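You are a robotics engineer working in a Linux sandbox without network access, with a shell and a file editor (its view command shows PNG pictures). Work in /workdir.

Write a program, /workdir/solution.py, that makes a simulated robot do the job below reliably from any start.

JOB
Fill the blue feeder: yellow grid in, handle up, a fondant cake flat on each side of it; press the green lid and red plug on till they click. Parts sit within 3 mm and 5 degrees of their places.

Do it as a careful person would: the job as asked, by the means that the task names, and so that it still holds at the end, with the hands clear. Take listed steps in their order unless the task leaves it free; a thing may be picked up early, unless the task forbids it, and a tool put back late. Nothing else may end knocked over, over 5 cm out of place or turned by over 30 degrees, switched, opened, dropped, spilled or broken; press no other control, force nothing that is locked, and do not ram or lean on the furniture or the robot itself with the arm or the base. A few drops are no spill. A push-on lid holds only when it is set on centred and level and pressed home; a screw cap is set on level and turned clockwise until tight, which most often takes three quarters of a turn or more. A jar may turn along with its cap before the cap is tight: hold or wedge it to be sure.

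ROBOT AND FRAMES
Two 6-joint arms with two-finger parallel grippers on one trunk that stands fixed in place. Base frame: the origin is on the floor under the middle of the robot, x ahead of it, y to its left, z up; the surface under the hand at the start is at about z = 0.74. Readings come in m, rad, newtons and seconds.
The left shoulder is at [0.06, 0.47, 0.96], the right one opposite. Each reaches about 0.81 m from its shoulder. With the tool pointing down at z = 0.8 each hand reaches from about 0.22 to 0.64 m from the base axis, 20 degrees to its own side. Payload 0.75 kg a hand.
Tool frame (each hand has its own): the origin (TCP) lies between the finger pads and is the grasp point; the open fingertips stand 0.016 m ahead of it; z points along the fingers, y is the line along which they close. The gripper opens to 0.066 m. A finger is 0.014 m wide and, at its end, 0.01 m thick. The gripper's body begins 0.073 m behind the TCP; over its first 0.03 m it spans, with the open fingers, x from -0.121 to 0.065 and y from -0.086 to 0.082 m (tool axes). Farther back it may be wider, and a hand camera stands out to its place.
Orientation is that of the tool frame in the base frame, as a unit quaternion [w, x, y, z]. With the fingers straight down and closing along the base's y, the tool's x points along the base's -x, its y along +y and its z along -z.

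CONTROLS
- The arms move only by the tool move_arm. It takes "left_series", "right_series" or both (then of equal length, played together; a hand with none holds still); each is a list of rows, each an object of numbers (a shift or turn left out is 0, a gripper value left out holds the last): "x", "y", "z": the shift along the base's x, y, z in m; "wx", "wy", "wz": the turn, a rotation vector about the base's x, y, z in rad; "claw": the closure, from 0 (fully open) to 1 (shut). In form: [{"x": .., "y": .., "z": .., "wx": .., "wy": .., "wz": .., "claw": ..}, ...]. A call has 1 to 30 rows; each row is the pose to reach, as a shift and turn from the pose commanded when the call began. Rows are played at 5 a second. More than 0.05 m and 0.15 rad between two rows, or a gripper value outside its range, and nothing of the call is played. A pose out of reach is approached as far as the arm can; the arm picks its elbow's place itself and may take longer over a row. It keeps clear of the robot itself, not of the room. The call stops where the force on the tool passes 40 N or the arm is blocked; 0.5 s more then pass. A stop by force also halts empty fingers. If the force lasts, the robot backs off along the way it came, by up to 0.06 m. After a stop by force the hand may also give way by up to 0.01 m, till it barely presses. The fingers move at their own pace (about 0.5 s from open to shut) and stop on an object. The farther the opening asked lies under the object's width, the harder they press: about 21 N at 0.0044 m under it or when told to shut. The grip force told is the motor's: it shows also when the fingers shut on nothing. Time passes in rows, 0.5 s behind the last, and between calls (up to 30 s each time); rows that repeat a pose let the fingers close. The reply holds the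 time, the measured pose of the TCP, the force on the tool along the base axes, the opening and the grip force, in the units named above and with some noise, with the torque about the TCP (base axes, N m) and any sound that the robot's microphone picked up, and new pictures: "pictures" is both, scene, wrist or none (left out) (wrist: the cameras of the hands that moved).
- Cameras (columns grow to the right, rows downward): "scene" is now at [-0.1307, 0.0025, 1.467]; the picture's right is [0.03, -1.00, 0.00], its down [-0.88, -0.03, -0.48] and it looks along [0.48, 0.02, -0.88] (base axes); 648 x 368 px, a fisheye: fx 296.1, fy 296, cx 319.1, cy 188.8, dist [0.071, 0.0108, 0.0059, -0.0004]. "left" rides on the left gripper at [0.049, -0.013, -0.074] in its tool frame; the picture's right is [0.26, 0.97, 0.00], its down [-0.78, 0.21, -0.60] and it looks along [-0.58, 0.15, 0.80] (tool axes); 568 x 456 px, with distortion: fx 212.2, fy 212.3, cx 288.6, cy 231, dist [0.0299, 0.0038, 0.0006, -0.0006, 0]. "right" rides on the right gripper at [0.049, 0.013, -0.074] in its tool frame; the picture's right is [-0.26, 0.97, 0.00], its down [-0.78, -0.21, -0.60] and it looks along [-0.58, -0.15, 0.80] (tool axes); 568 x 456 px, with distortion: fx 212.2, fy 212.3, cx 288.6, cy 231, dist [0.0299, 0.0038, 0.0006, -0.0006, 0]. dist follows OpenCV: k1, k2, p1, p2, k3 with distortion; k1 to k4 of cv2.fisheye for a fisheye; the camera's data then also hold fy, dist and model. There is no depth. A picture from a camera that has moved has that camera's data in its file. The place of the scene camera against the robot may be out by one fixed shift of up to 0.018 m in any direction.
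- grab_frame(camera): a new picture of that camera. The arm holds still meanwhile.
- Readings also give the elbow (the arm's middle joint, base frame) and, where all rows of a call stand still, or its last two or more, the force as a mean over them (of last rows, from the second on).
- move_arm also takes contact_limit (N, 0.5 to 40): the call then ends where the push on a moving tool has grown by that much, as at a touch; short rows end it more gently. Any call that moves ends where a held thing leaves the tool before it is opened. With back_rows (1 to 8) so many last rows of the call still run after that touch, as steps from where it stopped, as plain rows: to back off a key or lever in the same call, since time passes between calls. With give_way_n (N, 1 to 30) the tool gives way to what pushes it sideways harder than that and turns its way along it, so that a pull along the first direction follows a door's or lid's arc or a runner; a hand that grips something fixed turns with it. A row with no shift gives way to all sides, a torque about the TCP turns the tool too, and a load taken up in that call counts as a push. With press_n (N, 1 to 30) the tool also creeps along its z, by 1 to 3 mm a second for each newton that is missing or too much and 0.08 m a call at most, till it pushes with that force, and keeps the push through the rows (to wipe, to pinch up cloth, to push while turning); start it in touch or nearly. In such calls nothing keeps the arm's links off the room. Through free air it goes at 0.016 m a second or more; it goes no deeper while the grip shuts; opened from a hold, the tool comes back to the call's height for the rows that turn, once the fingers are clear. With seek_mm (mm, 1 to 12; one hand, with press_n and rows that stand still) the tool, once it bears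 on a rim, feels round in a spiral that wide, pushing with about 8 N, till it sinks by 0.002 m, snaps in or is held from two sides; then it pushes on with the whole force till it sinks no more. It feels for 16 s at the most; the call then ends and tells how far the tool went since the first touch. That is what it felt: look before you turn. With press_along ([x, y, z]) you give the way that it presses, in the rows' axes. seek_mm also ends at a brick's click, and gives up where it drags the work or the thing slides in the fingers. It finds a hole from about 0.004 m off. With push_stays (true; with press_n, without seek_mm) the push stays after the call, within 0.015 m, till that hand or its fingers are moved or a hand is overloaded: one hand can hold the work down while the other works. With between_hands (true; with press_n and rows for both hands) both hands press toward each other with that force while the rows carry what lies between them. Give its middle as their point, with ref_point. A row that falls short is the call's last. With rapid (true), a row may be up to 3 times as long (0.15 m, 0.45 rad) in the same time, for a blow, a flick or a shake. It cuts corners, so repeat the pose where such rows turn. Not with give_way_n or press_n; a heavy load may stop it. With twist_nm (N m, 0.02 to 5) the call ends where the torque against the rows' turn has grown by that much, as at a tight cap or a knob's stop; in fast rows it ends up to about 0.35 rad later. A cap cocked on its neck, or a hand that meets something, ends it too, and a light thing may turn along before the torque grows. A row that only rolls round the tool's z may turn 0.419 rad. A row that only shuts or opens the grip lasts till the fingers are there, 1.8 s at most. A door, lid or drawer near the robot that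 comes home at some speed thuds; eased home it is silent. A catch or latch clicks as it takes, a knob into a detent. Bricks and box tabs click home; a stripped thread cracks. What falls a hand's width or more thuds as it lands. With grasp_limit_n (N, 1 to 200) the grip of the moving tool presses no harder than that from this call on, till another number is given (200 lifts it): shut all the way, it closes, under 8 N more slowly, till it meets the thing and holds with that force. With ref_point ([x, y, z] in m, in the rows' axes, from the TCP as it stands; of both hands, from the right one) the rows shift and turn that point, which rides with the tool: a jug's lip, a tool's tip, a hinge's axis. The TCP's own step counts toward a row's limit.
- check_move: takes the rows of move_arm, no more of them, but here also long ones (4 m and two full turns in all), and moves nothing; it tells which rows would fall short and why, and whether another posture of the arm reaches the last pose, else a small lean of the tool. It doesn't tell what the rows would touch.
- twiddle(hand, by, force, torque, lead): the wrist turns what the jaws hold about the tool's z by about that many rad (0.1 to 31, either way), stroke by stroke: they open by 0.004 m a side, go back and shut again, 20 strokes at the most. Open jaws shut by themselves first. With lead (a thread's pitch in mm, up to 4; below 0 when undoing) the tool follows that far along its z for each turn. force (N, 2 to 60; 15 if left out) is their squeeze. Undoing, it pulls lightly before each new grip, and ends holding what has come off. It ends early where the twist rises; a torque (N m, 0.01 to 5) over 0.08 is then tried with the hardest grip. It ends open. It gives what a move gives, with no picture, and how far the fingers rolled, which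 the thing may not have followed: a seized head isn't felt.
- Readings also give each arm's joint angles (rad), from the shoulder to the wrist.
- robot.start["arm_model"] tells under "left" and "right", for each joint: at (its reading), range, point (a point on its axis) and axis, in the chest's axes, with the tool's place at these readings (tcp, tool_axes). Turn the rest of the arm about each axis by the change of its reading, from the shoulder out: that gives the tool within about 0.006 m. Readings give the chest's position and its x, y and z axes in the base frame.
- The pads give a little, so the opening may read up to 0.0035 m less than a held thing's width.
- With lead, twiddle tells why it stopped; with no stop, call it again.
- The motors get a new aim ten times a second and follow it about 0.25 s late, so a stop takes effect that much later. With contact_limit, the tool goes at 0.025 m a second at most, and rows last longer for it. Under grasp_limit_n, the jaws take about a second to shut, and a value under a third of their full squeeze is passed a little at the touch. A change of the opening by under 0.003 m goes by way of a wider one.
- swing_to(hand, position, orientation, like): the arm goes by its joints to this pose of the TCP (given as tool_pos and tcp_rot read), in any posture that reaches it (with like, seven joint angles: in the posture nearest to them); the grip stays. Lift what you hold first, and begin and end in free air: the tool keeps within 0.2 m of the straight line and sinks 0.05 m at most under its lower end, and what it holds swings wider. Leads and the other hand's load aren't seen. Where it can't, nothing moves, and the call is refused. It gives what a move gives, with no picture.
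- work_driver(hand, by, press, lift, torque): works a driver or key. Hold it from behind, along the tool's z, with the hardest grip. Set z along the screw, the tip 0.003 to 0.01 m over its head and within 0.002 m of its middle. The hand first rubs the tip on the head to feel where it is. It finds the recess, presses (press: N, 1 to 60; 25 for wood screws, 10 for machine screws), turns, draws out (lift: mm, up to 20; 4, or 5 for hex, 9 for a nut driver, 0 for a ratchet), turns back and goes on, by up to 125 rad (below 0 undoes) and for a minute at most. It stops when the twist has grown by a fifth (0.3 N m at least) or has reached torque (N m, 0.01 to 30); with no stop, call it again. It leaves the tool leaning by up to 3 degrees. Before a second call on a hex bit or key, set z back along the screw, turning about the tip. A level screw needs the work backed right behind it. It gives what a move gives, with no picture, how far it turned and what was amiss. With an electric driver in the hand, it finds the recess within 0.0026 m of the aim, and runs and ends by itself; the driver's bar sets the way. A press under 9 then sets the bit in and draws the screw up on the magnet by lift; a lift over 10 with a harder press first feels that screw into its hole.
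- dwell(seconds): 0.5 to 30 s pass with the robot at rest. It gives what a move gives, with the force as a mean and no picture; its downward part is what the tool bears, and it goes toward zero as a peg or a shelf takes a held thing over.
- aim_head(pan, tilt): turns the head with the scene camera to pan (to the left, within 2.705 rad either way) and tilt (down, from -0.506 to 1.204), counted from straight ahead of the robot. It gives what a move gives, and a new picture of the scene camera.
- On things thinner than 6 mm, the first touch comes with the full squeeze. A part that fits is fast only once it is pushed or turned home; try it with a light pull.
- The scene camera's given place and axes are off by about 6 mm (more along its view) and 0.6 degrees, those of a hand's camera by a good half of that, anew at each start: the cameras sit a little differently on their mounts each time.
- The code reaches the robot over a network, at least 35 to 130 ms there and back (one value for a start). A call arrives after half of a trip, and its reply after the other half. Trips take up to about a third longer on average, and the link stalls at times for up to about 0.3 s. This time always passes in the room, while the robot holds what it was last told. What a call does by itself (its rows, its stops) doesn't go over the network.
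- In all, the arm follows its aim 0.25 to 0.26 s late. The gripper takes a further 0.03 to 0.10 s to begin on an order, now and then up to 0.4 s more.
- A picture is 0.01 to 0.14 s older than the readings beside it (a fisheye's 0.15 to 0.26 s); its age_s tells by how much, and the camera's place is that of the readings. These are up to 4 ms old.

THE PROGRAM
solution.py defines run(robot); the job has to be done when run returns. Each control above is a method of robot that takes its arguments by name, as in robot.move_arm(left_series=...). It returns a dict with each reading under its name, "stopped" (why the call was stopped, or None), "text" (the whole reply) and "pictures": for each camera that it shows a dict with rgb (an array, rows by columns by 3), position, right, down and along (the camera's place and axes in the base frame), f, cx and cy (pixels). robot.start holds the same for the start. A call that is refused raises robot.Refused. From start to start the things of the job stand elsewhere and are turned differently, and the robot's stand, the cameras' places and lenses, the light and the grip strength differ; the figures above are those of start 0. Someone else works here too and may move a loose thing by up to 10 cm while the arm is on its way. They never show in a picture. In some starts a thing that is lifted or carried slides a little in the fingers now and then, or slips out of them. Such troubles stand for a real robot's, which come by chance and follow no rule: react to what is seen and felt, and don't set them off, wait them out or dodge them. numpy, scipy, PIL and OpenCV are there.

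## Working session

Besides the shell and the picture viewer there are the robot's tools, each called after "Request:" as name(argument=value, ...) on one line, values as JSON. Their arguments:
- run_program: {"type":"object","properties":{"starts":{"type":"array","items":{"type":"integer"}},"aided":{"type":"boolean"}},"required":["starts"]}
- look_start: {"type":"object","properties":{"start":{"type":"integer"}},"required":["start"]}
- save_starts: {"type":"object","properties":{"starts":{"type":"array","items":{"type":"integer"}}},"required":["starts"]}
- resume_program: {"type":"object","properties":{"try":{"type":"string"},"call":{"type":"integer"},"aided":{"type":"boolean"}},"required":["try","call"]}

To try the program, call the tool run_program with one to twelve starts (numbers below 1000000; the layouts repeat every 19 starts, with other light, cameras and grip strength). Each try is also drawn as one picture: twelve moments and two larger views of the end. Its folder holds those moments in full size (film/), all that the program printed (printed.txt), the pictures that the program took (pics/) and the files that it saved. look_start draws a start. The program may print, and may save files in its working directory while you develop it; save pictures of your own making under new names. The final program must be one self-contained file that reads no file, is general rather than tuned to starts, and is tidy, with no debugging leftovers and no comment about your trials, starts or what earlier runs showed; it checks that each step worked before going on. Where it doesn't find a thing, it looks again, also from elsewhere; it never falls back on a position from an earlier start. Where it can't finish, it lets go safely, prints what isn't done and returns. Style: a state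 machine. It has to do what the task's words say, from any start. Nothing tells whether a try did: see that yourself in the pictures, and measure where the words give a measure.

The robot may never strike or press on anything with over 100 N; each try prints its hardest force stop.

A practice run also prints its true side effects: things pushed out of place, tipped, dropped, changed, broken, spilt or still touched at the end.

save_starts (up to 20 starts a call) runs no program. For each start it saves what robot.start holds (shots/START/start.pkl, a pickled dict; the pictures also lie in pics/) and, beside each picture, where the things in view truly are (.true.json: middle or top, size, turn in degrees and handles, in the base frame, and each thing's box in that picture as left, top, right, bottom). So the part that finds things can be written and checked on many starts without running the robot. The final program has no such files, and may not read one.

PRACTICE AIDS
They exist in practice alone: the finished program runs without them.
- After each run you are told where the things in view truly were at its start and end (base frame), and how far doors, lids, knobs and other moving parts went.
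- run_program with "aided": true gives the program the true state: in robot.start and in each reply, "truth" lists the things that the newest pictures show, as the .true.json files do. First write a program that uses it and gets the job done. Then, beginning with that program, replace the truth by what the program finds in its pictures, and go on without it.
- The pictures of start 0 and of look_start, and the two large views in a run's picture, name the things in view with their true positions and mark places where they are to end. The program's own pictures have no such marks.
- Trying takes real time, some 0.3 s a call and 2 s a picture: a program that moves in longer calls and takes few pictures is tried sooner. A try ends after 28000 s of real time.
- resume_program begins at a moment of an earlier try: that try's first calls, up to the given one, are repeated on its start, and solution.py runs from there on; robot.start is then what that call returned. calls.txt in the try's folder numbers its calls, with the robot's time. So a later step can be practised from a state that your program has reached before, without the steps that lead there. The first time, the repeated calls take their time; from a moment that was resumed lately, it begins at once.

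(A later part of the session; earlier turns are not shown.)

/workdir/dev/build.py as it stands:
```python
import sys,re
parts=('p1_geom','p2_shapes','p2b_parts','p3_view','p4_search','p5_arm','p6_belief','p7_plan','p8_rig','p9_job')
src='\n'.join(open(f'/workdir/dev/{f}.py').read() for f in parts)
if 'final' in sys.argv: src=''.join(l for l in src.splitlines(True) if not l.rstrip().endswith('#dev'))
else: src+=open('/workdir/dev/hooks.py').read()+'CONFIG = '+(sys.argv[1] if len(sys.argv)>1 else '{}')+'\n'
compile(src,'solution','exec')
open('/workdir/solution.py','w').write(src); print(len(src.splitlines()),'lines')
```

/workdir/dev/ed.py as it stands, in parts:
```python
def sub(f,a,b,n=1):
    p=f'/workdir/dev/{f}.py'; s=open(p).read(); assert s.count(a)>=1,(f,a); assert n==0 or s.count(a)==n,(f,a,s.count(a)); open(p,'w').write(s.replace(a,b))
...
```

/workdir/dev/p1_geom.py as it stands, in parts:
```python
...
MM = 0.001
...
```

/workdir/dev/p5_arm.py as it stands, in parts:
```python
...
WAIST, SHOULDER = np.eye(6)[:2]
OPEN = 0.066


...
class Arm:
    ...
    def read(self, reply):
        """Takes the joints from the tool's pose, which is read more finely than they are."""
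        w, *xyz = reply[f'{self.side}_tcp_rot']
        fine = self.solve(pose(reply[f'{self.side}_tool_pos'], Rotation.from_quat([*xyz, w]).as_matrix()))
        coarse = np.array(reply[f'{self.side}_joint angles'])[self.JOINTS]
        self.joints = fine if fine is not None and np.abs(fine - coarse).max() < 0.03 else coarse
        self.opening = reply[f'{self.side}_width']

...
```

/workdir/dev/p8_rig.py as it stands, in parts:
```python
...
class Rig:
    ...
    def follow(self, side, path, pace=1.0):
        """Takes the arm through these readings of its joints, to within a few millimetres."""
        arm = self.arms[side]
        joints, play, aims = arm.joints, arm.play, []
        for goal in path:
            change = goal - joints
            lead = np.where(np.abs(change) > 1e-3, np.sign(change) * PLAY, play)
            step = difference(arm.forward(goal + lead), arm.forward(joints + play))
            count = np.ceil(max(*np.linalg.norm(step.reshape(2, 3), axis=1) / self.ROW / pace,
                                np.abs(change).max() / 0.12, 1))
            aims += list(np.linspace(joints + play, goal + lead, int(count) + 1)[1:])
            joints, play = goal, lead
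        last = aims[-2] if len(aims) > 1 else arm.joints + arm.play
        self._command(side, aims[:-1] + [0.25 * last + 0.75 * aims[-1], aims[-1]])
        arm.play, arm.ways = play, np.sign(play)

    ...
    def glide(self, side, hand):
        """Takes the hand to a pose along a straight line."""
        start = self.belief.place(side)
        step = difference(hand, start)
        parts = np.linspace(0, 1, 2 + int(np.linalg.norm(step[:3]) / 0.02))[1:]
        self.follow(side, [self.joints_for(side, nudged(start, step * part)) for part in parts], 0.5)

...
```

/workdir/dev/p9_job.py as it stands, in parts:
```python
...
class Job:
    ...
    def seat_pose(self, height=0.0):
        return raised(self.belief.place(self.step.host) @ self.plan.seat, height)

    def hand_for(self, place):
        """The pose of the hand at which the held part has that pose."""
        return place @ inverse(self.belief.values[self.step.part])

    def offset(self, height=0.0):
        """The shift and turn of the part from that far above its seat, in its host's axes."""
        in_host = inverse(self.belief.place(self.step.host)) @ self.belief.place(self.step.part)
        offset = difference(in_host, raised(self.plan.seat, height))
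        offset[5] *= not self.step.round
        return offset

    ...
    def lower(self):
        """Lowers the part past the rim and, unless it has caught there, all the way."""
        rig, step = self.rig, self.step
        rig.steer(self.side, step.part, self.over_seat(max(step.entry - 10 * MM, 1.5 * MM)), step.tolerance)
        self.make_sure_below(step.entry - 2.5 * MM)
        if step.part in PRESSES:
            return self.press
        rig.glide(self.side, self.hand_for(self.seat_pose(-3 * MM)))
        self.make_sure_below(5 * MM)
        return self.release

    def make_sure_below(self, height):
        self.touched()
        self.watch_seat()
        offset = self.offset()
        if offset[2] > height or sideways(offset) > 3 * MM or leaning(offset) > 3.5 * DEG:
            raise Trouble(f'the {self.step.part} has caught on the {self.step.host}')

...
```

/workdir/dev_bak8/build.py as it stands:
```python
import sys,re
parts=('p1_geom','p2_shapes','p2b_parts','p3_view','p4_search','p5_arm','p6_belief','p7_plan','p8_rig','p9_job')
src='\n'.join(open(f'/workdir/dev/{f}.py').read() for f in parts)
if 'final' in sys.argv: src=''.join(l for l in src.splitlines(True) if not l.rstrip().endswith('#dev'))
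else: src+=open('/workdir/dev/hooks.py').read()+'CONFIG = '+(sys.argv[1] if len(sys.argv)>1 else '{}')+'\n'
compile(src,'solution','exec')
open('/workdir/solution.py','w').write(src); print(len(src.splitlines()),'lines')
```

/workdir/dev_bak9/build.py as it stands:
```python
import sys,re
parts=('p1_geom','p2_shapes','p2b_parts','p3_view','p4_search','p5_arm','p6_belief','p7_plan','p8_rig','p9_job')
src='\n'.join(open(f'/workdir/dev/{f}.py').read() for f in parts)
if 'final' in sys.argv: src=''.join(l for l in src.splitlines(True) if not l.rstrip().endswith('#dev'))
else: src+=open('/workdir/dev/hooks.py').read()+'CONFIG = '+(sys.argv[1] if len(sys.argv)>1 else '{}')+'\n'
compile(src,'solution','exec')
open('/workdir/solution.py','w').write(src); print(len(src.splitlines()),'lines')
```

```bash
cd /workdir; cp -r dev dev_bak10; cat dev/ed.py; cat > /tmp/e.py <<'E'
exec(open('/workdir/dev/ed.py').read())
sub('p8_rig','''            count = np.ceil(max(*np.linalg.norm(step.reshape(2, 3), axis=1) / self.ROW / pace,
                                np.abs(change).max() / 0.12, 1))
''','''            bending = abs(change[2]) / max(0.13 * (min(joints[2], goal[2]) - STRAIGHT) ** 2, 0.015)
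            count = np.ceil(max(*np.linalg.norm(step.reshape(2, 3), axis=1) / self.ROW / pace,
                                np.abs(change).max() / 0.12, bending, 1))
''')
sub('p8_rig','''        """Takes the arm through these readings of its joints, to within a few millimetres."""
''','''        """Takes the arm through these readings of its joints, to within a few millimetres.

        An elbow that is nearly straight moves slowly, since its drag would read as a large force on the tool.
        """
''')
sub('p5_arm','''OPEN = 0.066
''','''STRAIGHT = 0.2  # the reading of a straight elbow
OPEN = 0.066
''')
sub('p9_job','''        rig.glide(self.side, self.hand_for(self.seat_pose(-3 * MM)))
        self.make_sure_below(5 * MM)
        return self.release
''','''        for height in (15 * MM, 5 * MM):
            if self.offset()[2] > 3 * MM:
                rig.glide(self.side, self.hand_for(self.seat_pose(-3 * MM)))
                self.make_sure_below(height)
        return self.release
''')
E
python3 /tmp/e.py; python3 dev/build.py "{}"
```

```text
def sub(f,a,b,n=1):
    p=f'/workdir/dev/{f}.py'; s=open(p).read(); assert s.count(a)>=1,(f,a); assert n==0 or s.count(a)==n,(f,a,s.count(a)); open(p,'w').write(s.replace(a,b))
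def between(f,a,b,new):
    p=f'/workdir/dev/{f}.py'; s=open(p).read(); i=s.index(a); j=len(s) if b is None else s.index(b,i); open(p,'w').write(s[:i]+new+s[j:])
2196 lines
```

Request:
run_program(starts=[231,246,227,250,252,265,255,262], aided=true)

```text
start 231: the program ran to its end; ended at 433 s after 224 calls; force stops 0; side effects: none; picture: runs/042_start231/film.png
truly, at the start (base frame, m): fondant feeder middle [0.383, -0.11, 0.767], turned -90.0 degrees; bee grid middle [0.432, 0.067, 0.762], turned 0.0 degrees; fondant cake middle [0.394, 0.173, 0.759], turned 2.0 degrees; fondant cake middle [0.399, 0.311, 0.759], turned -171.0 degrees; feeder lid middle [0.382, -0.25, 0.754], turned -93.0 degrees; vent plug middle [0.46, -0.363, 0.751], turned -169.0 degrees; kitchen scale middle [0.39, -0.485, 0.749], turned -90.0 degrees; kitchen scale tare button middle [0.314, -0.54, 0.759], slid to -0.0 (shut 0.0, open 0.002); bottom wax paper sheet middle [0.662, -0.347, 0.74]; middle wax paper sheet middle [0.663, -0.345, 0.741]; top wax paper sheet middle [0.664, -0.343, 0.741]; marker pen middle [0.58, -0.02, 0.749], turned -82.0 degrees; silicone spatula middle [0.61, 0.21, 0.746], turned -86.0 degrees; yellow-ended wooden block middle [0.769, -0.472, 0.797], turned -135.0 degrees; plain wooden block middle [0.772, -0.487, 0.759], turned -137.0 degrees
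truly, at the end (base frame, m): fondant feeder middle [0.38, -0.109, 0.767], turned -89.0 degrees; feeder lid middle [0.38, -0.109, 0.8], turned 91.0 degrees; vent plug middle [0.38, -0.109, 0.817], turned 127.0 degrees; kitchen scale tare button middle [0.314, -0.54, 0.759], slid to -0.0 (shut 0.0, open 0.002); kitchen scale middle [0.39, -0.485, 0.749], turned -90.0 degrees; wire bow middle [0.598, 0.55, 0.75], turned -90.0 degrees; bottom wax paper sheet middle [0.662, -0.347, 0.74]
truly, parts that move: kitchen scale tare button slides from 0 (shut) to 2 (open) mm: -0 at the start, -0 to -0 on the way, -0 at the end; opened carton left flap turns from 0 (shut) to 150 (open) degrees: -0 at the start, -0 to -0 on the way, -0 at the end; opened carton front flap turns from 0 (shut) to 150 (open) degrees: -0 at the start, -0 to -0 on the way, -0 at the end
The feeder is filled and shut.
t 433.4  grid [0.5 0.3 0.3 0.1 -0.2 -0.2] TRUE 1.0 -0.0 z767 yaw0 feeder [382, -107, 767];  first cake [0.5 0.8 -0.2 -0.0 -0.0 -0.4] TRUE 1.5 0.5 z766 yaw0 feeder [382, -107, 767];  second cake [-1.2 -0.4 -0.2 -0.0 -0.0 -0.1] TRUE -0.5 -0.5 z766 yaw0 feeder [382, -107, 767];  review [] [0.3 0.6 -0.3 -0.1 -0.0 -0.2] 0.57;  lid [-0.7 0.1 0.8 -0.4 0.3 -0.3] TRUE 0.0 0.0 z800 yaw0 feeder [381, -108, 767];  plug [-0.6 -0.2 -0.7 -0.3 0.1 0.0] TRUE 0.0 0.0 z817 yaw36 feeder [380, -109, 800]

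start 246: the program ran to its end; ended at 459 s after 237 calls; force stops 0; side effects: none; picture: runs/042_start246/film.png
truly, at the start (base frame, m): fondant feeder middle [0.527, 0.041, 0.767], turned -91.0 degrees; bee grid middle [0.537, 0.226, 0.762], turned 178.0 degrees; fondant cake middle [0.406, 0.268, 0.759], turned -109.0 degrees; fondant cake middle [0.549, 0.363, 0.759], turned 85.0 degrees; feeder lid middle [0.482, -0.099, 0.754], turned -92.0 degrees; vent plug middle [0.473, -0.208, 0.751], turned 14.0 degrees; kitchen scale middle [0.49, -0.335, 0.749], turned -90.0 degrees; kitchen scale tare button middle [0.414, -0.39, 0.759], slid to -0.0 (shut 0.0, open 0.002)
truly, at the end (base frame, m): fondant feeder middle [0.526, 0.041, 0.767], turned -91.0 degrees; feeder lid middle [0.526, 0.041, 0.8], turned -91.0 degrees; vent plug middle [0.526, 0.041, 0.817], turned 123.0 degrees; kitchen scale tare button middle [0.414, -0.39, 0.759], slid to -0.0 (shut 0.0, open 0.002); kitchen scale middle [0.49, -0.335, 0.749], turned -90.0 degrees; wire bow middle [0.698, 0.7, 0.75], turned -90.0 degrees
truly, parts that move: kitchen scale tare button slides from 0 (shut) to 2 (open) mm: -0 at the start, -0 to -0 on the way, -0 at the end; opened carton front flap turns from 0 (shut) to 150 (open) degrees: -0 at the start, -0 to -0 on the way, -0 at the end; opened carton left flap turns from 0 (shut) to 150 (open) degrees: -0 at the start, -0 to -0 on the way, -0 at the end
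The feeder is filled and shut.
t 458.7  grid [-0.6 -0.3 1.5 -0.4 -0.6 -0.1] TRUE 0.0 0.0 z767 yaw0 feeder [525, 40, 767];  second cake [0.7 1.1 -0.2 0.0 -0.0 -0.4] TRUE 1.4 1.5 z766 yaw0 feeder [525, 40, 767];  second cake [-0.5 0.2 -0.2 0.0 -0.0 -1.1] TRUE -0.6 0.5 z766 yaw-1 feeder [525, 40, 767];  first cake [-0.2 -0.9 -0.1 -0.0 0.0 -0.6] TRUE -0.4 -0.5 z766 yaw-0 feeder [525, 40, 767];  review [] [0.4 0.0 -0.3 -0.0 -0.1 -1.2] 0.47;  lid [0.4 0.3 0.6 -0.3 -0.6 0.3] TRUE 0.0 0.0 z800 yaw1 feeder [525, 40, 767];  plug [0.1 0.1 -0.8 -0.0 -0.3 0.0] TRUE 0.0 0.0 z817 yaw33 feeder [526, 41, 800]

start 227: the program ran to its end; ended at 533 s after 297 calls; force stops 0; side effects: none; picture: runs/042_start227/film.png
truly, at the start (base frame, m): fondant feeder middle [0.527, 0.041, 0.767], turned -91.0 degrees; bee grid middle [0.537, 0.226, 0.762], turned 178.0 degrees; fondant cake middle [0.406, 0.268, 0.759], turned -109.0 degrees; fondant cake middle [0.549, 0.363, 0.759], turned 85.0 degrees; feeder lid middle [0.482, -0.099, 0.754], turned -92.0 degrees; vent plug middle [0.473, -0.208, 0.751], turned 14.0 degrees
truly, at the end (base frame, m): fondant feeder middle [0.523, 0.04, 0.767], turned -90.0 degrees; feeder lid middle [0.523, 0.04, 0.8], turned -90.0 degrees; vent plug middle [0.523, 0.04, 0.817], turned 137.0 degrees; kitchen scale middle [0.49, -0.335, 0.749], turned -90.0 degrees; wire bow middle [0.698, 0.7, 0.75], turned -90.0 degrees
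truly, parts that move: kitchen scale tare button slides from 0 (shut) to 2 (open) mm: -0 at the start, -0 to -0 on the way, -0 at the end; opened carton front flap turns from 0 (shut) to 150 (open) degrees: -0 at the start, -0 to -0 on the way, -0 at the end; opened carton left flap turns from 0 (shut) to 150 (open) degrees: -0 at the start, -0 to -0 on the way, -0 at the end
The feeder is filled and shut.
t 532.7  grid [-0.6 -1.1 1.2 0.0 -0.1 -0.1] TRUE -1.0 -1.0 z767 yaw-0 feeder [525, 41, 767];  first cake [4.3 3.5 -0.2 0.0 0.0 -0.8] TRUE 4.4 3.6 z766 yaw-1 feeder [524, 41, 767];  first cake [-0.7 0.4 -0.2 0.0 0.0 0.9] TRUE -0.5 -0.5 z766 yaw1 feeder [524, 41, 767];  second cake [0.2 1.6 -0.3 -0.0 0.0 -0.6] TRUE -0.5 1.5 z766 yaw-0 feeder [524, 41, 767];  second cake [-0.5 -0.7 -0.2 -0.0 0.1 -0.1] TRUE -0.4 -1.5 z766 yaw0 feeder [524, 41, 767];  review [] [-0.3 0.2 -0.5 -0.1 0.0 0.8] 0.41;  lid [0.4 0.0 0.5 -0.1 -0.4 0.3] TRUE 0.0 0.0 z800 yaw0 feeder [524, 40, 767];  plug [0.1 -0.0 -1.0 0.2 -0.1 -0.0] TRUE 0.0 0.0 z817 yaw47 feeder [523, 40, 800]

start 250: the program ran to its end; ended at 492 s after 294 calls; force stops 0; side effects: none; picture: runs/042_start250/film.png
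truly, at the start (base frame, m): fondant feeder middle [0.383, -0.11, 0.767], turned -90.0 degrees; bee grid middle [0.432, 0.067, 0.762], turned 0.0 degrees; fondant cake middle [0.394, 0.173, 0.759], turned 2.0 degrees; fondant cake middle [0.399, 0.311, 0.759], turned -171.0 degrees; feeder lid middle [0.382, -0.25, 0.754], turned -93.0 degrees; vent plug middle [0.46, -0.363, 0.751], turned -169.0 degrees; kitchen scale middle [0.39, -0.485, 0.749], turned -90.0 degrees; kitchen scale tare button middle [0.314, -0.54, 0.759], slid to -0.0 (shut 0.0, open 0.002); bottom wax paper sheet middle [0.662, -0.347, 0.74]; middle wax paper sheet middle [0.663, -0.345, 0.741]; top wax paper sheet middle [0.664, -0.343, 0.741]; marker pen middle [0.58, -0.02, 0.749], turned -82.0 degrees
truly, at the end (base frame, m): fondant feeder middle [0.38, -0.109, 0.767], turned -90.0 degrees; feeder lid middle [0.38, -0.109, 0.8], turned 90.0 degrees; vent plug middle [0.38, -0.109, 0.817], turned -39.0 degrees; kitchen scale tare button middle [0.314, -0.54, 0.759], slid to -0.0 (shut 0.0, open 0.002); kitchen scale middle [0.39, -0.485, 0.749], turned -90.0 degrees; wire bow middle [0.598, 0.55, 0.75], turned -90.0 degrees; bottom wax paper sheet middle [0.662, -0.347, 0.74]
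truly, parts that move: kitchen scale tare button slides from 0 (shut) to 2 (open) mm: -0 at the start, -0 to -0 on the way, -0 at the end; opened carton left flap turns from 0 (shut) to 150 (open) degrees: -0 at the start, -0 to -0 on the way, -0 at the end; opened carton front flap turns from 0 (shut) to 150 (open) degrees: -0 at the start, -0 to -0 on the way, -0 at the end
The feeder is filled and shut.
t 491.7  grid [0.8 -0.1 0.5 0.0 -0.0 -0.1] TRUE 1.0 -0.0 z767 yaw0 feeder [382, -108, 767];  first cake [-0.3 -0.1 -0.3 -0.0 -0.1 -0.1] TRUE 1.0 -0.5 z766 yaw1 feeder [382, -108, 767];  second cake [-1.4 3.9 -0.1 -0.0 0.0 0.2] TRUE -1.0 3.5 z766 yaw0 feeder [382, -108, 767];  second cake [-1.8 0.4 -0.1 0.0 0.1 -0.0] TRUE -1.0 0.5 z766 yaw0 feeder [382, -108, 767];  second cake [-0.5 0.4 -0.2 0.0 0.1 -0.1] TRUE 0.0 0.5 z766 yaw0 feeder [382, -108, 767];  review [] [0.1 0.1 -0.5 0.0 0.0 0.2] 0.14;  lid [0.7 0.1 -0.3 -0.0 0.3 -0.3] TRUE 0.0 0.0 z800 yaw-1 feeder [381, -109, 767];  plug [-0.0 0.2 -0.8 -0.3 -0.2 -0.0] TRUE 0.0 0.0 z817 yaw51 feeder [380, -109, 800]

start 252: the program ran to its end; ended at 460 s after 248 calls; force stops 0; side effects: none; picture: runs/042_start252/film.png
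truly, at the start (base frame, m): fondant feeder middle [0.478, 0.01, 0.767], turned -98.0 degrees; bee grid middle [0.492, 0.149, 0.762], turned -90.0 degrees; fondant cake middle [0.557, 0.332, 0.759], turned 92.0 degrees; fondant cake middle [0.458, 0.385, 0.759], turned 77.0 degrees; feeder lid middle [0.447, -0.153, 0.754], turned -92.0 degrees; vent plug middle [0.588, -0.132, 0.751], turned 100.0 degrees; kitchen scale middle [0.44, -0.385, 0.749], turned -90.0 degrees; silicone spatula middle [0.66, 0.31, 0.746], turned -86.0 degrees; marker pen middle [0.63, 0.08, 0.749], turned -82.0 degrees; kitchen scale tare button middle [0.364, -0.44, 0.759], slid to -0.0 (shut 0.0, open 0.002)
truly, at the end (base frame, m): fondant feeder middle [0.472, 0.008, 0.767], turned -99.0 degrees; feeder lid middle [0.472, 0.008, 0.8], turned -99.0 degrees; vent plug middle [0.472, 0.008, 0.817], turned 121.0 degrees; kitchen scale tare button middle [0.364, -0.44, 0.759], slid to -0.0 (shut 0.0, open 0.002); kitchen scale middle [0.44, -0.385, 0.749], turned -90.0 degrees; wire bow middle [0.648, 0.65, 0.75], turned -90.0 degrees
truly, parts that move: kitchen scale tare button slides from 0 (shut) to 2 (open) mm: -0 at the start, -0 to -0 on the way, -0 at the end; opened carton front flap turns from 0 (shut) to 150 (open) degrees: -0 at the start, -0 to -0 on the way, -0 at the end; opened carton left flap turns from 0 (shut) to 150 (open) degrees: -0 at the start, -0 to -0 on the way, -0 at the end
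The feeder is filled and shut.
t 459.5  grid [-0.6 -1.0 0.6 -0.1 -0.0 -0.1] TRUE 0.0 0.0 z767 yaw0 feeder [474, 10, 767];  second cake [2.2 -3.2 -0.3 0.1 0.0 0.4] TRUE 3.0 -2.8 z766 yaw0 feeder [474, 10, 767];  second cake [1.1 -0.5 -0.3 0.1 0.1 0.3] TRUE 1.6 0.0 z766 yaw0 feeder [474, 10, 767];  first cake [0.4 -0.0 -0.3 0.0 0.1 -0.2] TRUE 0.2 1.2 z766 yaw0 feeder [474, 10, 767];  review [] [2.0 -0.9 -0.4 0.1 0.1 0.2] 1.61;  lid [0.6 -0.0 0.6 -0.1 -0.0 -0.0] TRUE 0.0 0.0 z800 yaw0 feeder [473, 9, 767];  plug [-0.0 -0.0 -1.0 0.4 0.2 -0.0] TRUE 0.0 0.0 z817 yaw40 feeder [472, 8, 800]

start 265: the program ran to its end; ended at 463 s after 243 calls; force stops 0; side effects: none; picture: runs/042_start265/film.png
truly, at the start (base frame, m): fondant feeder middle [0.527, 0.041, 0.767], turned -91.0 degrees; bee grid middle [0.537, 0.226, 0.762], turned 178.0 degrees; fondant cake middle [0.406, 0.268, 0.759], turned -109.0 degrees; fondant cake middle [0.549, 0.363, 0.759], turned 85.0 degrees; feeder lid middle [0.482, -0.099, 0.754], turned -92.0 degrees; vent plug middle [0.473, -0.208, 0.751], turned 14.0 degrees; kitchen scale middle [0.49, -0.335, 0.749], turned -90.0 degrees; kitchen scale tare button middle [0.414, -0.39, 0.759], slid to -0.0 (shut 0.0, open 0.002)
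truly, at the end (base frame, m): fondant feeder middle [0.53, 0.039, 0.767], turned -90.0 degrees; feeder lid middle [0.53, 0.039, 0.8], turned -90.0 degrees; vent plug middle [0.53, 0.039, 0.817], turned 125.0 degrees; kitchen scale tare button middle [0.414, -0.39, 0.759], slid to -0.0 (shut 0.0, open 0.002); kitchen scale middle [0.49, -0.335, 0.749], turned -90.0 degrees; wire bow middle [0.698, 0.7, 0.75], turned -90.0 degrees
truly, parts that move: kitchen scale tare button slides from 0 (shut) to 2 (open) mm: -0 at the start, -0 to -0 on the way, -0 at the end; opened carton front flap turns from 0 (shut) to 150 (open) degrees: -0 at the start, -0 to -0 on the way, -0 at the end; opened carton left flap turns from 0 (shut) to 150 (open) degrees: -0 at the start, -0 to -0 on the way, -0 at the end
The feeder is filled and shut.
t 463.0  grid [0.4 0.1 0.7 -0.2 0.0 -0.5] TRUE 0.0 0.0 z767 yaw-1 feeder [530, 39, 767];  second cake [0.8 0.0 -0.3 0.0 0.0 -0.5] TRUE 1.0 0.5 z766 yaw0 feeder [530, 39, 767];  first cake [2.0 1.0 -0.2 -0.0 -0.0 -0.1] TRUE 1.0 0.5 z766 yaw0 feeder [530, 39, 767];  first cake [0.7 0.7 -0.1 -0.0 -0.0 0.1] TRUE 1.0 0.5 z766 yaw0 feeder [530, 39, 767];  review [] [0.5 0.4 -0.5 -0.1 -0.0 -0.3] 0.47;  lid [0.1 -0.1 0.1 -0.1 -0.3 -0.0] TRUE 0.0 0.0 z800 yaw0 feeder [530, 39, 767];  plug [0.2 0.0 -0.9 0.1 -0.3 0.0] TRUE 0.0 0.0 z817 yaw35 feeder [530, 39, 800]

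start 255: the program ran to its end; ended at 485 s after 260 calls; force stops 0; side effects: none; picture: runs/042_start255/film.png
truly, at the start (base frame, m): fondant feeder middle [0.515, 0.052, 0.767], turned -95.0 degrees; bee grid middle [0.49, 0.234, 0.762], turned -89.0 degrees; fondant cake middle [0.624, 0.274, 0.759], turned 81.0 degrees; fondant cake middle [0.536, 0.387, 0.759], turned -176.0 degrees; feeder lid middle [0.501, -0.106, 0.754], turned -88.0 degrees; vent plug middle [0.611, -0.113, 0.751], turned 104.0 degrees; kitchen scale middle [0.49, -0.335, 0.749], turned -90.0 degrees; kitchen scale tare button middle [0.414, -0.39, 0.759], slid to -0.0 (shut 0.0, open 0.002)
truly, at the end (base frame, m): fondant feeder middle [0.517, 0.05, 0.767], turned -95.0 degrees; feeder lid middle [0.517, 0.05, 0.8], turned -95.0 degrees; vent plug middle [0.517, 0.05, 0.817], turned 130.0 degrees; kitchen scale tare button middle [0.414, -0.39, 0.759], slid to -0.0 (shut 0.0, open 0.002); kitchen scale middle [0.49, -0.335, 0.749], turned -90.0 degrees; wire bow middle [0.698, 0.7, 0.75], turned -90.0 degrees
truly, parts that move: kitchen scale tare button slides from 0 (shut) to 2 (open) mm: -0 at the start, -0 to -0 on the way, -0 at the end; opened carton front flap turns from 0 (shut) to 150 (open) degrees: -0 at the start, -0 to -0 on the way, -0 at the end; opened carton left flap turns from 0 (shut) to 150 (open) degrees: -0 at the start, -0 to -0 on the way, -0 at the end
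The feeder is filled and shut.
t 484.7  grid [0.3 -0.2 0.5 -0.2 -0.1 0.1] TRUE 0.1 -1.0 z767 yaw0 feeder [517, 51, 767];  first cake [-1.6 -3.4 -0.3 0.0 -0.2 -0.8] TRUE -2.4 -3.6 z766 yaw-1 feeder [517, 51, 767];  first cake [0.6 1.1 -0.4 0.0 -0.2 -0.1] TRUE 1.2 0.7 z766 yaw0 feeder [517, 51, 767];  second cake [1.7 0.6 -0.2 -0.0 -0.0 -0.6] TRUE 0.7 0.4 z766 yaw-1 feeder [517, 51, 767];  second cake [0.9 0.8 -0.4 0.1 0.2 -1.1] TRUE 0.7 0.4 z766 yaw-1 feeder [517, 51, 767];  review [] [0.7 1.4 -0.7 -0.1 -0.2 0.2] 1.35;  lid [0.3 0.2 0.4 -0.4 -0.3 0.3] TRUE 0.0 0.0 z800 yaw0 feeder [518, 51, 767];  plug [-0.2 0.0 -1.0 -0.0 0.1 0.0] TRUE 0.0 0.0 z817 yaw44 feeder [517, 50, 800]

start 262: the program ran to its end; ended at 446 s after 237 calls; force stops 0; side effects: none; picture: runs/042_start262/film.png
truly, at the start (base frame, m): fondant feeder middle [0.377, -0.095, 0.767], turned -101.0 degrees; bee grid middle [0.439, 0.058, 0.762], turned -99.0 degrees; fondant cake middle [0.309, 0.18, 0.759], turned -70.0 degrees; fondant cake middle [0.486, 0.186, 0.759], turned -43.0 degrees; feeder lid middle [0.364, -0.249, 0.754], turned -87.0 degrees; vent plug middle [0.367, -0.351, 0.751], turned 56.0 degrees; kitchen scale middle [0.39, -0.485, 0.749], turned -90.0 degrees; marker pen middle [0.58, -0.02, 0.749], turned -82.0 degrees; top wax paper sheet middle [0.664, -0.343, 0.741]; middle wax paper sheet middle [0.663, -0.345, 0.741]; bottom wax paper sheet middle [0.662, -0.347, 0.74]; kitchen scale tare button middle [0.314, -0.54, 0.759], slid to -0.0 (shut 0.0, open 0.002)
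truly, at the end (base frame, m): fondant feeder middle [0.38, -0.092, 0.767], turned -101.0 degrees; feeder lid middle [0.38, -0.092, 0.8], turned -101.0 degrees; vent plug middle [0.38, -0.092, 0.817], turned 55.0 degrees; kitchen scale tare button middle [0.314, -0.54, 0.759], slid to -0.0 (shut 0.0, open 0.002); kitchen scale middle [0.39, -0.485, 0.749], turned -90.0 degrees; wire bow middle [0.598, 0.55, 0.75], turned -90.0 degrees; bottom wax paper sheet middle [0.662, -0.347, 0.74]; middle wax paper sheet middle [0.663, -0.345, 0.741]; top wax paper sheet middle [0.664, -0.343, 0.741]
truly, parts that move: kitchen scale tare button slides from 0 (shut) to 2 (open) mm: -0 at the start, -0 to -0 on the way, -0 at the end; opened carton front flap turns from 0 (shut) to 150 (open) degrees: -0 at the start, -0 to -0 on the way, -0 at the end; opened carton left flap turns from 0 (shut) to 150 (open) degrees: -0 at the start, -0 to -0 on the way, -0 at the end; opened carton right flap turns from 0 (shut) to 150 (open) degrees: -0 at the start, -0 to -0 on the way, -0 at the end
The feeder is filled and shut.
t 445.9  grid [0.8 -0.6 0.9 -0.0 -0.1 -0.2] TRUE 1.2 -0.8 z767 yaw0 feeder [380, -92, 767];  second cake [0.6 -3.2 -0.2 -0.0 -0.0 -0.3] TRUE -0.4 -3.1 z766 yaw-1 feeder [380, -92, 767];  second cake [0.0 -0.0 -0.3 0.0 -0.0 -0.7] TRUE -1.0 -0.1 z766 yaw-1 feeder [380, -92, 767];  first cake [0.8 -0.2 -0.2 -0.0 0.0 -0.6] TRUE 0.0 -0.1 z766 yaw0 feeder [380, -92, 767];  review [] [-0.2 -0.6 -0.4 0.0 -0.1 -0.9] 0.64;  lid [0.2 0.8 1.1 -0.3 -0.1 0.0] TRUE 0.0 0.0 z800 yaw0 feeder [380, -92, 767];  plug [-0.1 0.4 -0.8 0.1 0.1 0.0] TRUE 0.0 0.0 z817 yaw-23 feeder [380, -92, 800]
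```

```bash
cd /workdir; sed -n 80,160p dev/hooks.py; cat dev/build.py
```

```text
        return call
def tip_cakes():
    """test aid: rolls each cake onto its side first"""
    plain, done, tips = Job.choose, set(), []
    def choose(self):
        state = plain(self)
        if state == self.approach and self.step.part in CAKES and self.step.part not in done:
            tips.append(self.step.part)
            if tips.count(self.step.part) >= CONFIG['tip']: done.add(self.step.part)
            plan = self.planner.rolling(self.step); self.setbacks = 0
            if self.plan.purpose != ROLLING: plan = plan._replace(**{k: nudged(getattr(plan, k), np.r_[unit(plan.grip[:3, 3] - plan.pick[:3, 3]) * 2 * MM, 0, 0, 0]) for k in ('pick', 'grip')}) if plan.side else plan
            if plan.side: self.plan = plan; trace('   DROP tip', self.step.part)
        return state
    Job.choose = choose
def misplace_cake():
    """test aid: sets the earlier cake off its place"""
    plain, true = Job.choose, {}
    def choose(self):
        for part in list(true):
            if part in self.seats: self.seats[part] = true.pop(part)
        state = plain(self)
        if state == self.approach and self.step.part in CAKES and not set(CAKES) & set(self.seats):
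            true[self.step.part] = self.plan.seat
            self.plan = self.plan._replace(seat=nudged(self.plan.seat, np.array(CONFIG['misplace']) * np.repeat([MM, DEG], 3)))
        return state
    Job.choose = choose
def run(robot):
    if CONFIG.get('misplace'): misplace_cake()
    if CONFIG.get('tip'): tip_cakes()
    rec = Recorder(robot)
    try:
        if 'resume' in CONFIG:
            folder, call = CONFIG['resume'][:2]
            old = pickle.load(open(f'/workdir/runs/{folder}/log.pkl', 'rb'))
            LOG.extend([old[0]] + [(n, k, {**r, 'pictures': {}}, {}) for n, k, r, _ in old[1:call]] + [('resume', {}, robot.start, {})])
            rec.start = old[0][2]
            job = Job(rec)
            for a in job.rig.arms.values(): a.read(robot.start)
            job.resume, data = [st for st in old[call][3]['states'] if st[0] == CONFIG['resume'][2]][0]
            thaw(job, data); del old
            exec(CONFIG.get('patch', ''))
        else:
            LOG.append(('start', {}, robot.start, {}))
            job = Job(rec)
            job.todo = [s for s in STEPS if s.part in CONFIG.get('todo', SHAPES)]
            exec(CONFIG.get('patch', ''))
        job.run()
    except Exception:
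        trace(traceback.format_exc()); print(traceback.format_exc()[-600:])
    finally:
        open('trace.txt', 'w').write('\n'.join(LINES) + '\n')
        pickle.dump(LOG, open('log.pkl', 'wb'))
        print('t', LOG[-1][2]['t'], '; '.join(l.split('FINAL offset')[1] for l in LINES if 'FINAL' in l))
import sys,re
parts=('p1_geom','p2_shapes','p2b_parts','p3_view','p4_search','p5_arm','p6_belief','p7_plan','p8_rig','p9_job')
src='\n'.join(open(f'/workdir/dev/{f}.py').read() for f in parts)
if 'final' in sys.argv: src=''.join(l for l in src.splitlines(True) if not l.rstrip().endswith('#dev'))
else: src+=open('/workdir/dev/hooks.py').read()+'CONFIG = '+(sys.argv[1] if len(sys.argv)>1 else '{}')+'\n'
compile(src,'solution','exec')
open('/workdir/solution.py','w').write(src); print(len(src.splitlines()),'lines')
```

```bash
cd /workdir; python3 dev/build.py "{'drops':{'grid':['any'],'cake':['any'],'lid':['any'],'plug':['any']},'seed':5,'cap':2500}"
```

```text
2196 lines
```

Request:
run_program(starts=[219,220,221,222,223,224], aided=true)

```text
start 219: the program ran to its end; ended at 554 s after 191 calls; force stops 0; side effects: none; picture: runs/043_start219/film.png
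truly, at the start (base frame, m): fondant feeder middle [0.286, 0.066, 0.767], turned -90.0 degrees; bee grid middle [0.301, 0.238, 0.762], turned -109.0 degrees; fondant cake middle [0.419, 0.182, 0.759], turned 84.0 degrees; fondant cake middle [0.282, 0.355, 0.759], turned -2.0 degrees; feeder lid middle [0.304, -0.076, 0.754], turned -88.0 degrees; vent plug middle [0.223, -0.179, 0.751], turned -79.0 degrees; kitchen scale middle [0.29, -0.335, 0.749], turned -90.0 degrees; marker pen middle [0.48, 0.13, 0.749], turned -82.0 degrees; top wax paper sheet middle [0.564, -0.193, 0.741]; middle wax paper sheet middle [0.563, -0.195, 0.741]; bottom wax paper sheet middle [0.562, -0.197, 0.74]; silicone spatula middle [0.51, 0.36, 0.746], turned -86.0 degrees; kitchen scale tare button middle [0.214, -0.39, 0.759], slid to -0.0 (shut 0.0, open 0.002); opened carton front flap middle [0.738, 0.117, 0.985], turned to -0.0 degrees (shut 0.0, open 150.0); opened carton left flap middle [0.768, 0.181, 0.989], turned to -0.0 degrees (shut 0.0, open 150.0); yellow-ended wooden block middle [0.669, -0.322, 0.797], turned -135.0 degrees
truly, at the end (base frame, m): fondant feeder middle [0.285, 0.076, 0.767], turned -96.0 degrees; bee grid middle [0.285, 0.077, 0.766], turned -96.0 degrees; fondant cake middle [0.315, 0.074, 0.766], turned -96.0 degrees; fondant cake middle [0.3, 0.154, 0.759], turned -6.0 degrees; feeder lid middle [0.304, -0.076, 0.754], turned -88.0 degrees; vent plug middle [0.223, -0.179, 0.751], turned -79.0 degrees; wire bow middle [0.498, 0.7, 0.75], turned -90.0 degrees; kitchen scale tare button middle [0.214, -0.39, 0.759], slid to -0.0 (shut 0.0, open 0.002); kitchen scale middle [0.29, -0.335, 0.749], turned -90.0 degrees; silicone spatula middle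 [0.51, 0.36, 0.746], turned -86.0 degrees; yellow-ended wooden block middle [0.669, -0.322, 0.797], turned -135.0 degrees; plain wooden block middle [0.672, -0.337, 0.759], turned -137.0 degrees
truly, parts that move: kitchen scale tare button slides from 0 (shut) to 2 (open) mm: -0 at the start, -0 to -0 on the way, -0 at the end; opened carton front flap turns from 0 (shut) to 150 (open) degrees: -0 at the start, -0 to -0 on the way, -0 at the end; opened carton left flap turns from 0 (shut) to 150 (open) degrees: -0 at the start, -0 to -0 on the way, -0 at the end; opened carton right flap turns from 0 (shut) to 150 (open) degrees: -0 at the start, -0 to -0 on the way, -0 at the end
lower: dropped for the test
carry: dropped for the test
carry: dropped for the test
choose: no hand can take the first cake to its place
choose: no hand can take the first cake to its place
Not done: the first cake is not in its place; the lid is not in its place; the plug is not in its place
t 553.7  grid [0.1 -0.6 0.8 0.1 0.1 -0.0] TRUE 0.0 -1.0 z767 yaw0 feeder [286, 66, 767];  second cake [-0.4 0.5 0.1 -0.0 -0.1 0.6] TRUE 0.0 1.5 z766 yaw0 feeder [286, 66, 767]

start 220: the program ran to its end; ended at 735 s after 342 calls; force stops 0; side effects: none; picture: runs/043_start220/film.png
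truly, at the start (base frame, m): fondant feeder middle [0.432, 0.058, 0.767], turned -87.0 degrees; bee grid middle [0.386, 0.209, 0.762], turned -96.0 degrees; fondant cake middle [0.348, 0.403, 0.759], turned 88.0 degrees; fondant cake middle [0.489, 0.327, 0.759], turned 175.0 degrees; feeder lid middle [0.387, -0.086, 0.754], turned -88.0 degrees; vent plug middle [0.444, -0.192, 0.751], turned -10.0 degrees; silicone spatula middle [0.61, 0.36, 0.746], turned -86.0 degrees; kitchen scale middle [0.39, -0.335, 0.749], turned -90.0 degrees; marker pen middle [0.58, 0.13, 0.749], turned -82.0 degrees; kitchen scale tare button middle [0.314, -0.39, 0.759], slid to -0.0 (shut 0.0, open 0.002); top wax paper sheet middle [0.664, -0.193, 0.741]; middle wax paper sheet middle [0.663, -0.195, 0.741]; bottom wax paper sheet middle [0.662, -0.197, 0.74]
truly, at the end (base frame, m): fondant feeder middle [0.432, 0.057, 0.767], turned -87.0 degrees; feeder lid middle [0.432, 0.057, 0.8], turned -87.0 degrees; vent plug middle [0.432, 0.057, 0.817], turned -136.0 degrees; kitchen scale tare button middle [0.314, -0.39, 0.759], slid to -0.0 (shut 0.0, open 0.002); kitchen scale middle [0.39, -0.335, 0.749], turned -90.0 degrees; wire bow middle [0.598, 0.7, 0.75], turned -90.0 degrees; silicone spatula middle [0.61, 0.36, 0.746], turned -86.0 degrees
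truly, parts that move: kitchen scale tare button slides from 0 (shut) to 2 (open) mm: -0 at the start, -0 to -0 on the way, -0 at the end; opened carton front flap turns from 0 (shut) to 150 (open) degrees: -0 at the start, -0 to -0 on the way, -0 at the end; opened carton left flap turns from 0 (shut) to 150 (open) degrees: -0 at the start, -0 to -0 on the way, -0 at the end
carry: dropped for the test
carry: dropped for the test
carry: dropped for the test
carry: dropped for the test
lower: dropped for the test
The feeder is filled and shut.
t 735.2  grid [-0.3 0.0 0.6 -0.1 0.2 -0.1] TRUE 0.0 0.0 z767 yaw0 feeder [432, 59, 767];  first cake [1.4 2.2 -0.2 -0.0 0.1 -0.4] TRUE 1.8 2.5 z766 yaw-1 feeder [432, 59, 767];  first cake [-0.7 -0.7 -0.2 -0.0 -0.0 -0.1] TRUE -0.4 -0.4 z766 yaw0 feeder [432, 59, 767];  second cake [-0.4 -0.5 -0.2 -0.1 -0.0 -0.1] TRUE -1.2 -0.5 z766 yaw-1 feeder [432, 57, 767];  review [] [-0.2 -1.1 -0.2 -0.1 0.0 -0.1] 1.02;  lid [1.0 -0.7 1.2 0.2 0.2 -0.8] TRUE 0.0 0.0 z800 yaw0 feeder [432, 57, 767];  plug [0.1 0.2 0.3 -0.1 0.5 0.0] TRUE 0.0 0.0 z818 yaw-49 feeder [432, 57, 800];  plug [-0.0 0.1 -0.7 -0.2 0.8 0.0] TRUE 0.0 0.0 z817 yaw-49 feeder [432, 57, 800]

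start 221: the program ran to its end; ended at 998 s after 319 calls; force stops 0; side effects: none; picture: runs/043_start221/film.png
truly, at the start (base frame, m): fondant feeder middle [0.323, 0.057, 0.767], turned -89.0 degrees; bee grid middle [0.417, 0.205, 0.762], turned -98.0 degrees; fondant cake middle [0.354, 0.397, 0.759], turned 102.0 degrees; fondant cake middle [0.467, 0.342, 0.759], turned 99.0 degrees; feeder lid middle [0.33, -0.103, 0.754], turned -85.0 degrees; vent plug middle [0.275, -0.202, 0.751], turned -88.0 degrees; marker pen middle [0.53, 0.13, 0.749], turned -82.0 degrees; kitchen scale middle [0.34, -0.335, 0.749], turned -90.0 degrees; top wax paper sheet middle [0.614, -0.193, 0.741]; middle wax paper sheet middle [0.613, -0.195, 0.741]; bottom wax paper sheet middle [0.612, -0.197, 0.74]; silicone spatula middle [0.56, 0.36, 0.746], turned -86.0 degrees
truly, at the end (base frame, m): fondant feeder middle [0.313, 0.058, 0.767], turned -89.0 degrees; bee grid middle [0.332, 0.06, 0.794], turned -89.0 degrees; fondant cake middle [0.354, 0.397, 0.759], turned 102.0 degrees; fondant cake middle [0.269, 0.062, 0.765], turned -89.0 degrees; feeder lid middle [0.33, -0.103, 0.754], turned -85.0 degrees; vent plug middle [0.275, -0.202, 0.751], turned -88.0 degrees; kitchen scale tare button middle [0.264, -0.39, 0.759], slid to -0.0 (shut 0.0, open 0.002); kitchen scale middle [0.34, -0.335, 0.749], turned -90.0 degrees; wire bow middle [0.548, 0.7, 0.75], turned -90.0 degrees; silicone spatula middle [0.56, 0.36, 0.746], turned -86.0 degrees
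truly, parts that move: opened carton front flap turns from 0 (shut) to 150 (open) degrees: -0 at the start, -0 to -0 on the way, -0 at the end; opened carton left flap turns from 0 (shut) to 150 (open) degrees: -0 at the start, -0 to -0 on the way, -0 at the end; kitchen scale tare button slides from 0 (shut) to 2 (open) mm: -0 at the start, -0 to -0 on the way, -0 at the end
align: dropped for the test
align: dropped for the test
lower_cake: the left arm fell short
lower_cake: the first cake has left the fingers
lower_cake: the first cake has left the fingers
lower_cake: the left arm fell short
approach: the first cake isn't where it was
approach: the first cake isn't where it was
approach: the first cake isn't where it was
Not done: the first cake is not in its place; the second cake is not in its place; the lid is not in its place; the plug is not in its place
t 998.1  grid [0.2 0.1 0.4 0.0 0.3 0.0] TRUE 1.0 -0.0 z767 yaw0 feeder [323, 57, 767]

start 222: the program ran to its end; ended at 982 s after 413 calls; force stops 0; side effects: none; picture: runs/043_start222/film.png
truly, at the start (base frame, m): fondant feeder middle [0.368, 0.04, 0.767], turned -88.0 degrees; bee grid middle [0.341, 0.222, 0.762], turned -165.0 degrees; fondant cake middle [0.448, 0.455, 0.759], turned 151.0 degrees; fondant cake middle [0.482, 0.236, 0.759], turned 43.0 degrees; feeder lid middle [0.382, -0.099, 0.754], turned -92.0 degrees; vent plug middle [0.325, -0.206, 0.751], turned -53.0 degrees; marker pen middle [0.58, 0.13, 0.749], turned -82.0 degrees; silicone spatula middle [0.61, 0.36, 0.746], turned -86.0 degrees
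truly, at the end (base frame, m): fondant feeder middle [0.366, 0.041, 0.767], turned -90.0 degrees; feeder lid middle [0.366, 0.041, 0.8], turned -90.0 degrees; vent plug middle [0.366, 0.041, 0.817], turned -163.0 degrees; kitchen scale tare button middle [0.314, -0.39, 0.759], slid to -0.0 (shut 0.0, open 0.002); kitchen scale middle [0.39, -0.335, 0.749], turned -90.0 degrees; wire bow middle [0.598, 0.7, 0.75], turned -90.0 degrees; silicone spatula middle [0.61, 0.36, 0.746], turned -86.0 degrees
truly, parts that move: kitchen scale tare button slides from 0 (shut) to 2 (open) mm: -0 at the start, -0 to -0 on the way, -0 at the end; opened carton front flap turns from 0 (shut) to 150 (open) degrees: -0 at the start, -0 to -0 on the way, -0 at the end; opened carton left flap turns from 0 (shut) to 150 (open) degrees: -0 at the start, -0 to -0 on the way, -0 at the end
align: dropped for the test
align: dropped for the test
carry: dropped for the test
align: dropped for the test
carry: dropped for the test
The feeder is filled and shut.
t 981.9  grid [1.1 0.9 1.3 0.0 0.4 -0.0] TRUE 1.0 1.0 z767 yaw0 feeder [366, 41, 767];  first cake [-1.6 -2.5 -0.2 -0.0 0.2 1.2] TRUE -2.0 -1.5 z766 yaw1 feeder [366, 41, 767];  first cake [-0.6 1.8 -0.3 -0.0 -0.1 0.8] TRUE -1.0 2.5 z766 yaw1 feeder [366, 41, 767];  first cake [1.1 -1.2 -0.1 -0.1 -0.0 0.2] TRUE 1.0 -0.5 z766 yaw0 feeder [366, 41, 767];  first cake [-0.9 -0.3 -0.3 -0.0 -0.1 -0.3] TRUE -1.0 0.5 z766 yaw0 feeder [366, 41, 767];  second cake [0.3 1.0 -0.1 0.0 0.0 -0.4] TRUE 0.0 0.5 z766 yaw0 feeder [366, 41, 767];  review [] [-0.6 -0.1 -0.3 -0.1 -0.1 -0.2] 0.4;  lid [-1.5 -0.7 2.5 0.3 0.2 0.2] TRUE 0.0 0.0 z801 yaw0 feeder [366, 42, 767];  lid [-1.4 -0.8 1.5 0.3 0.2 0.3] TRUE 0.0 0.0 z800 yaw-1 feeder [366, 41, 767];  plug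 [-0.0 -0.3 -1.0 -0.0 -0.1 0.0] TRUE 0.0 0.0 z817 yaw-73 feeder [366, 41, 800]

start 223: the program ran to its end; ended at 843 s after 358 calls; force stops 0; side effects: none; picture: runs/043_start223/film.png
truly, at the start (base frame, m): fondant feeder middle [0.432, 0.051, 0.767], turned -95.0 degrees; bee grid middle [0.467, 0.206, 0.762], turned 96.0 degrees; fondant cake middle [0.413, 0.383, 0.759], turned 142.0 degrees; fondant cake middle [0.545, 0.383, 0.759], turned 124.0 degrees; feeder lid middle [0.457, -0.096, 0.754], turned -92.0 degrees; vent plug middle [0.369, -0.213, 0.751], turned -159.0 degrees; silicone spatula middle [0.66, 0.36, 0.746], turned -86.0 degrees; marker pen middle [0.63, 0.13, 0.749], turned -82.0 degrees; kitchen scale middle [0.44, -0.335, 0.749], turned -90.0 degrees; kitchen scale tare button middle [0.364, -0.39, 0.759], slid to -0.0 (shut 0.0, open 0.002)
truly, at the end (base frame, m): fondant feeder middle [0.429, 0.053, 0.767], turned -95.0 degrees; feeder lid middle [0.429, 0.053, 0.8], turned -95.0 degrees; vent plug middle [0.429, 0.053, 0.817], turned -171.0 degrees; kitchen scale tare button middle [0.364, -0.39, 0.759], slid to -0.0 (shut 0.0, open 0.002); kitchen scale middle [0.44, -0.335, 0.749], turned -90.0 degrees; wire bow middle [0.648, 0.7, 0.75], turned -90.0 degrees
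truly, parts that move: kitchen scale tare button slides from 0 (shut) to 2 (open) mm: -0 at the start, -0 to -0 on the way, -0 at the end; opened carton front flap turns from 0 (shut) to 150 (open) degrees: -0 at the start, -0 to -0 on the way, -0 at the end; opened carton left flap turns from 0 (shut) to 150 (open) degrees: -0 at the start, -0 to -0 on the way, -0 at the end
align: dropped for the test
carry: dropped for the test
carry: dropped for the test
lower: dropped for the test
reach: the plug isn't where it was
carry: dropped for the test
The feeder is filled and shut.
t 842.8  grid [-1.0 -0.4 1.0 0.2 -0.5 -0.1] TRUE -1.0 -0.1 z767 yaw0 feeder [432, 51, 767];  first cake [-0.3 3.3 0.0 0.1 -0.0 -0.7] TRUE -0.1 3.6 z766 yaw-1 feeder [432, 51, 767];  first cake [0.5 0.6 0.0 0.1 -0.0 -0.4] TRUE 1.1 1.7 z766 yaw0 feeder [432, 51, 767];  second cake [-1.0 -1.0 -0.1 0.0 -0.0 -2.1] TRUE -1.2 -0.7 z766 yaw-2 feeder [432, 51, 767];  second cake [-0.2 0.8 -0.1 0.0 0.0 -2.0] TRUE -0.4 1.4 z766 yaw-2 feeder [432, 51, 767];  review [] [1.2 1.0 -0.1 0.1 -0.1 -0.5] 1.24;  lid [0.7 0.1 1.5 -0.0 -0.5 0.3] TRUE 0.0 0.0 z800 yaw0 feeder [429, 53, 767];  plug [0.2 -0.3 -1.1 0.0 -0.4 0.0] TRUE 0.0 0.0 z817 yaw-75 feeder [429, 53, 800]

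start 224: the program ran to its end; ended at 1066 s after 409 calls; force stops 0; side effects: none; picture: runs/043_start224/film.png
truly, at the start (base frame, m): fondant feeder middle [0.377, -0.095, 0.767], turned -101.0 degrees; bee grid middle [0.439, 0.058, 0.762], turned -99.0 degrees; fondant cake middle [0.309, 0.18, 0.759], turned -70.0 degrees; fondant cake middle [0.486, 0.186, 0.759], turned -43.0 degrees; feeder lid middle [0.364, -0.249, 0.754], turned -87.0 degrees; vent plug middle [0.367, -0.351, 0.751], turned 56.0 degrees; kitchen scale middle [0.39, -0.485, 0.749], turned -90.0 degrees; kitchen scale tare button middle [0.314, -0.54, 0.759], slid to -0.0 (shut 0.0, open 0.002); marker pen middle [0.58, -0.02, 0.749], turned -82.0 degrees; silicone spatula middle [0.61, 0.21, 0.746], turned -86.0 degrees; bottom wax paper sheet middle [0.662, -0.347, 0.74]; middle wax paper sheet middle [0.663, -0.345, 0.741]; top wax paper sheet middle [0.664, -0.343, 0.741]
truly, at the end (base frame, m): fondant feeder middle [0.377, -0.095, 0.767], turned -101.0 degrees; feeder lid middle [0.377, -0.095, 0.8], turned 79.0 degrees; vent plug middle [0.377, -0.095, 0.817], turned 137.0 degrees; kitchen scale tare button middle [0.314, -0.54, 0.759], slid to -0.0 (shut 0.0, open 0.002); kitchen scale middle [0.39, -0.485, 0.749], turned -90.0 degrees; wire bow middle [0.598, 0.55, 0.75], turned -90.0 degrees; bottom wax paper sheet middle [0.662, -0.347, 0.74]; middle wax paper sheet middle [0.663, -0.345, 0.741]; top wax paper sheet middle [0.664, -0.343, 0.741]
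truly, parts that move: kitchen scale tare button slides from 0 (shut) to 2 (open) mm: -0 at the start, -0 to -0 on the way, -0 at the end; opened carton front flap turns from 0 (shut) to 150 (open) degrees: -0 at the start, -0 to -0 on the way, -0 at the end; opened carton left flap turns from 0 (shut) to 150 (open) degrees: -0 at the start, -0 to -0 on the way, -0 at the end
carry: dropped for the test
carry: dropped for the test
carry: dropped for the test
approach: the first cake isn't where it was
carry: dropped for the test
carry: dropped for the test
The feeder is filled and shut.
t 1065.5  grid [-0.8 0.5 0.8 0.2 0.3 0.1] TRUE -0.2 1.0 z767 yaw0 feeder [377, -96, 767];  second cake [-0.5 -0.0 -0.1 0.1 -0.1 0.2] TRUE -1.0 -0.1 z766 yaw0 feeder [377, -95, 767];  first cake [-0.7 -0.1 -0.2 0.0 -0.1 0.1] TRUE -1.0 -0.3 z766 yaw0 feeder [377, -95, 767];  review [] [-0.2 -0.6 -0.3 0.0 -0.1 0.0] 0.6;  lid [0.4 0.0 0.3 -0.1 -0.4 0.1] TRUE 0.0 0.0 z800 yaw-0 feeder [377, -95, 767];  plug [-0.2 -0.1 -1.1 0.1 0.2 -0.0] TRUE 0.0 0.0 z817 yaw58 feeder [377, -95, 800]
```

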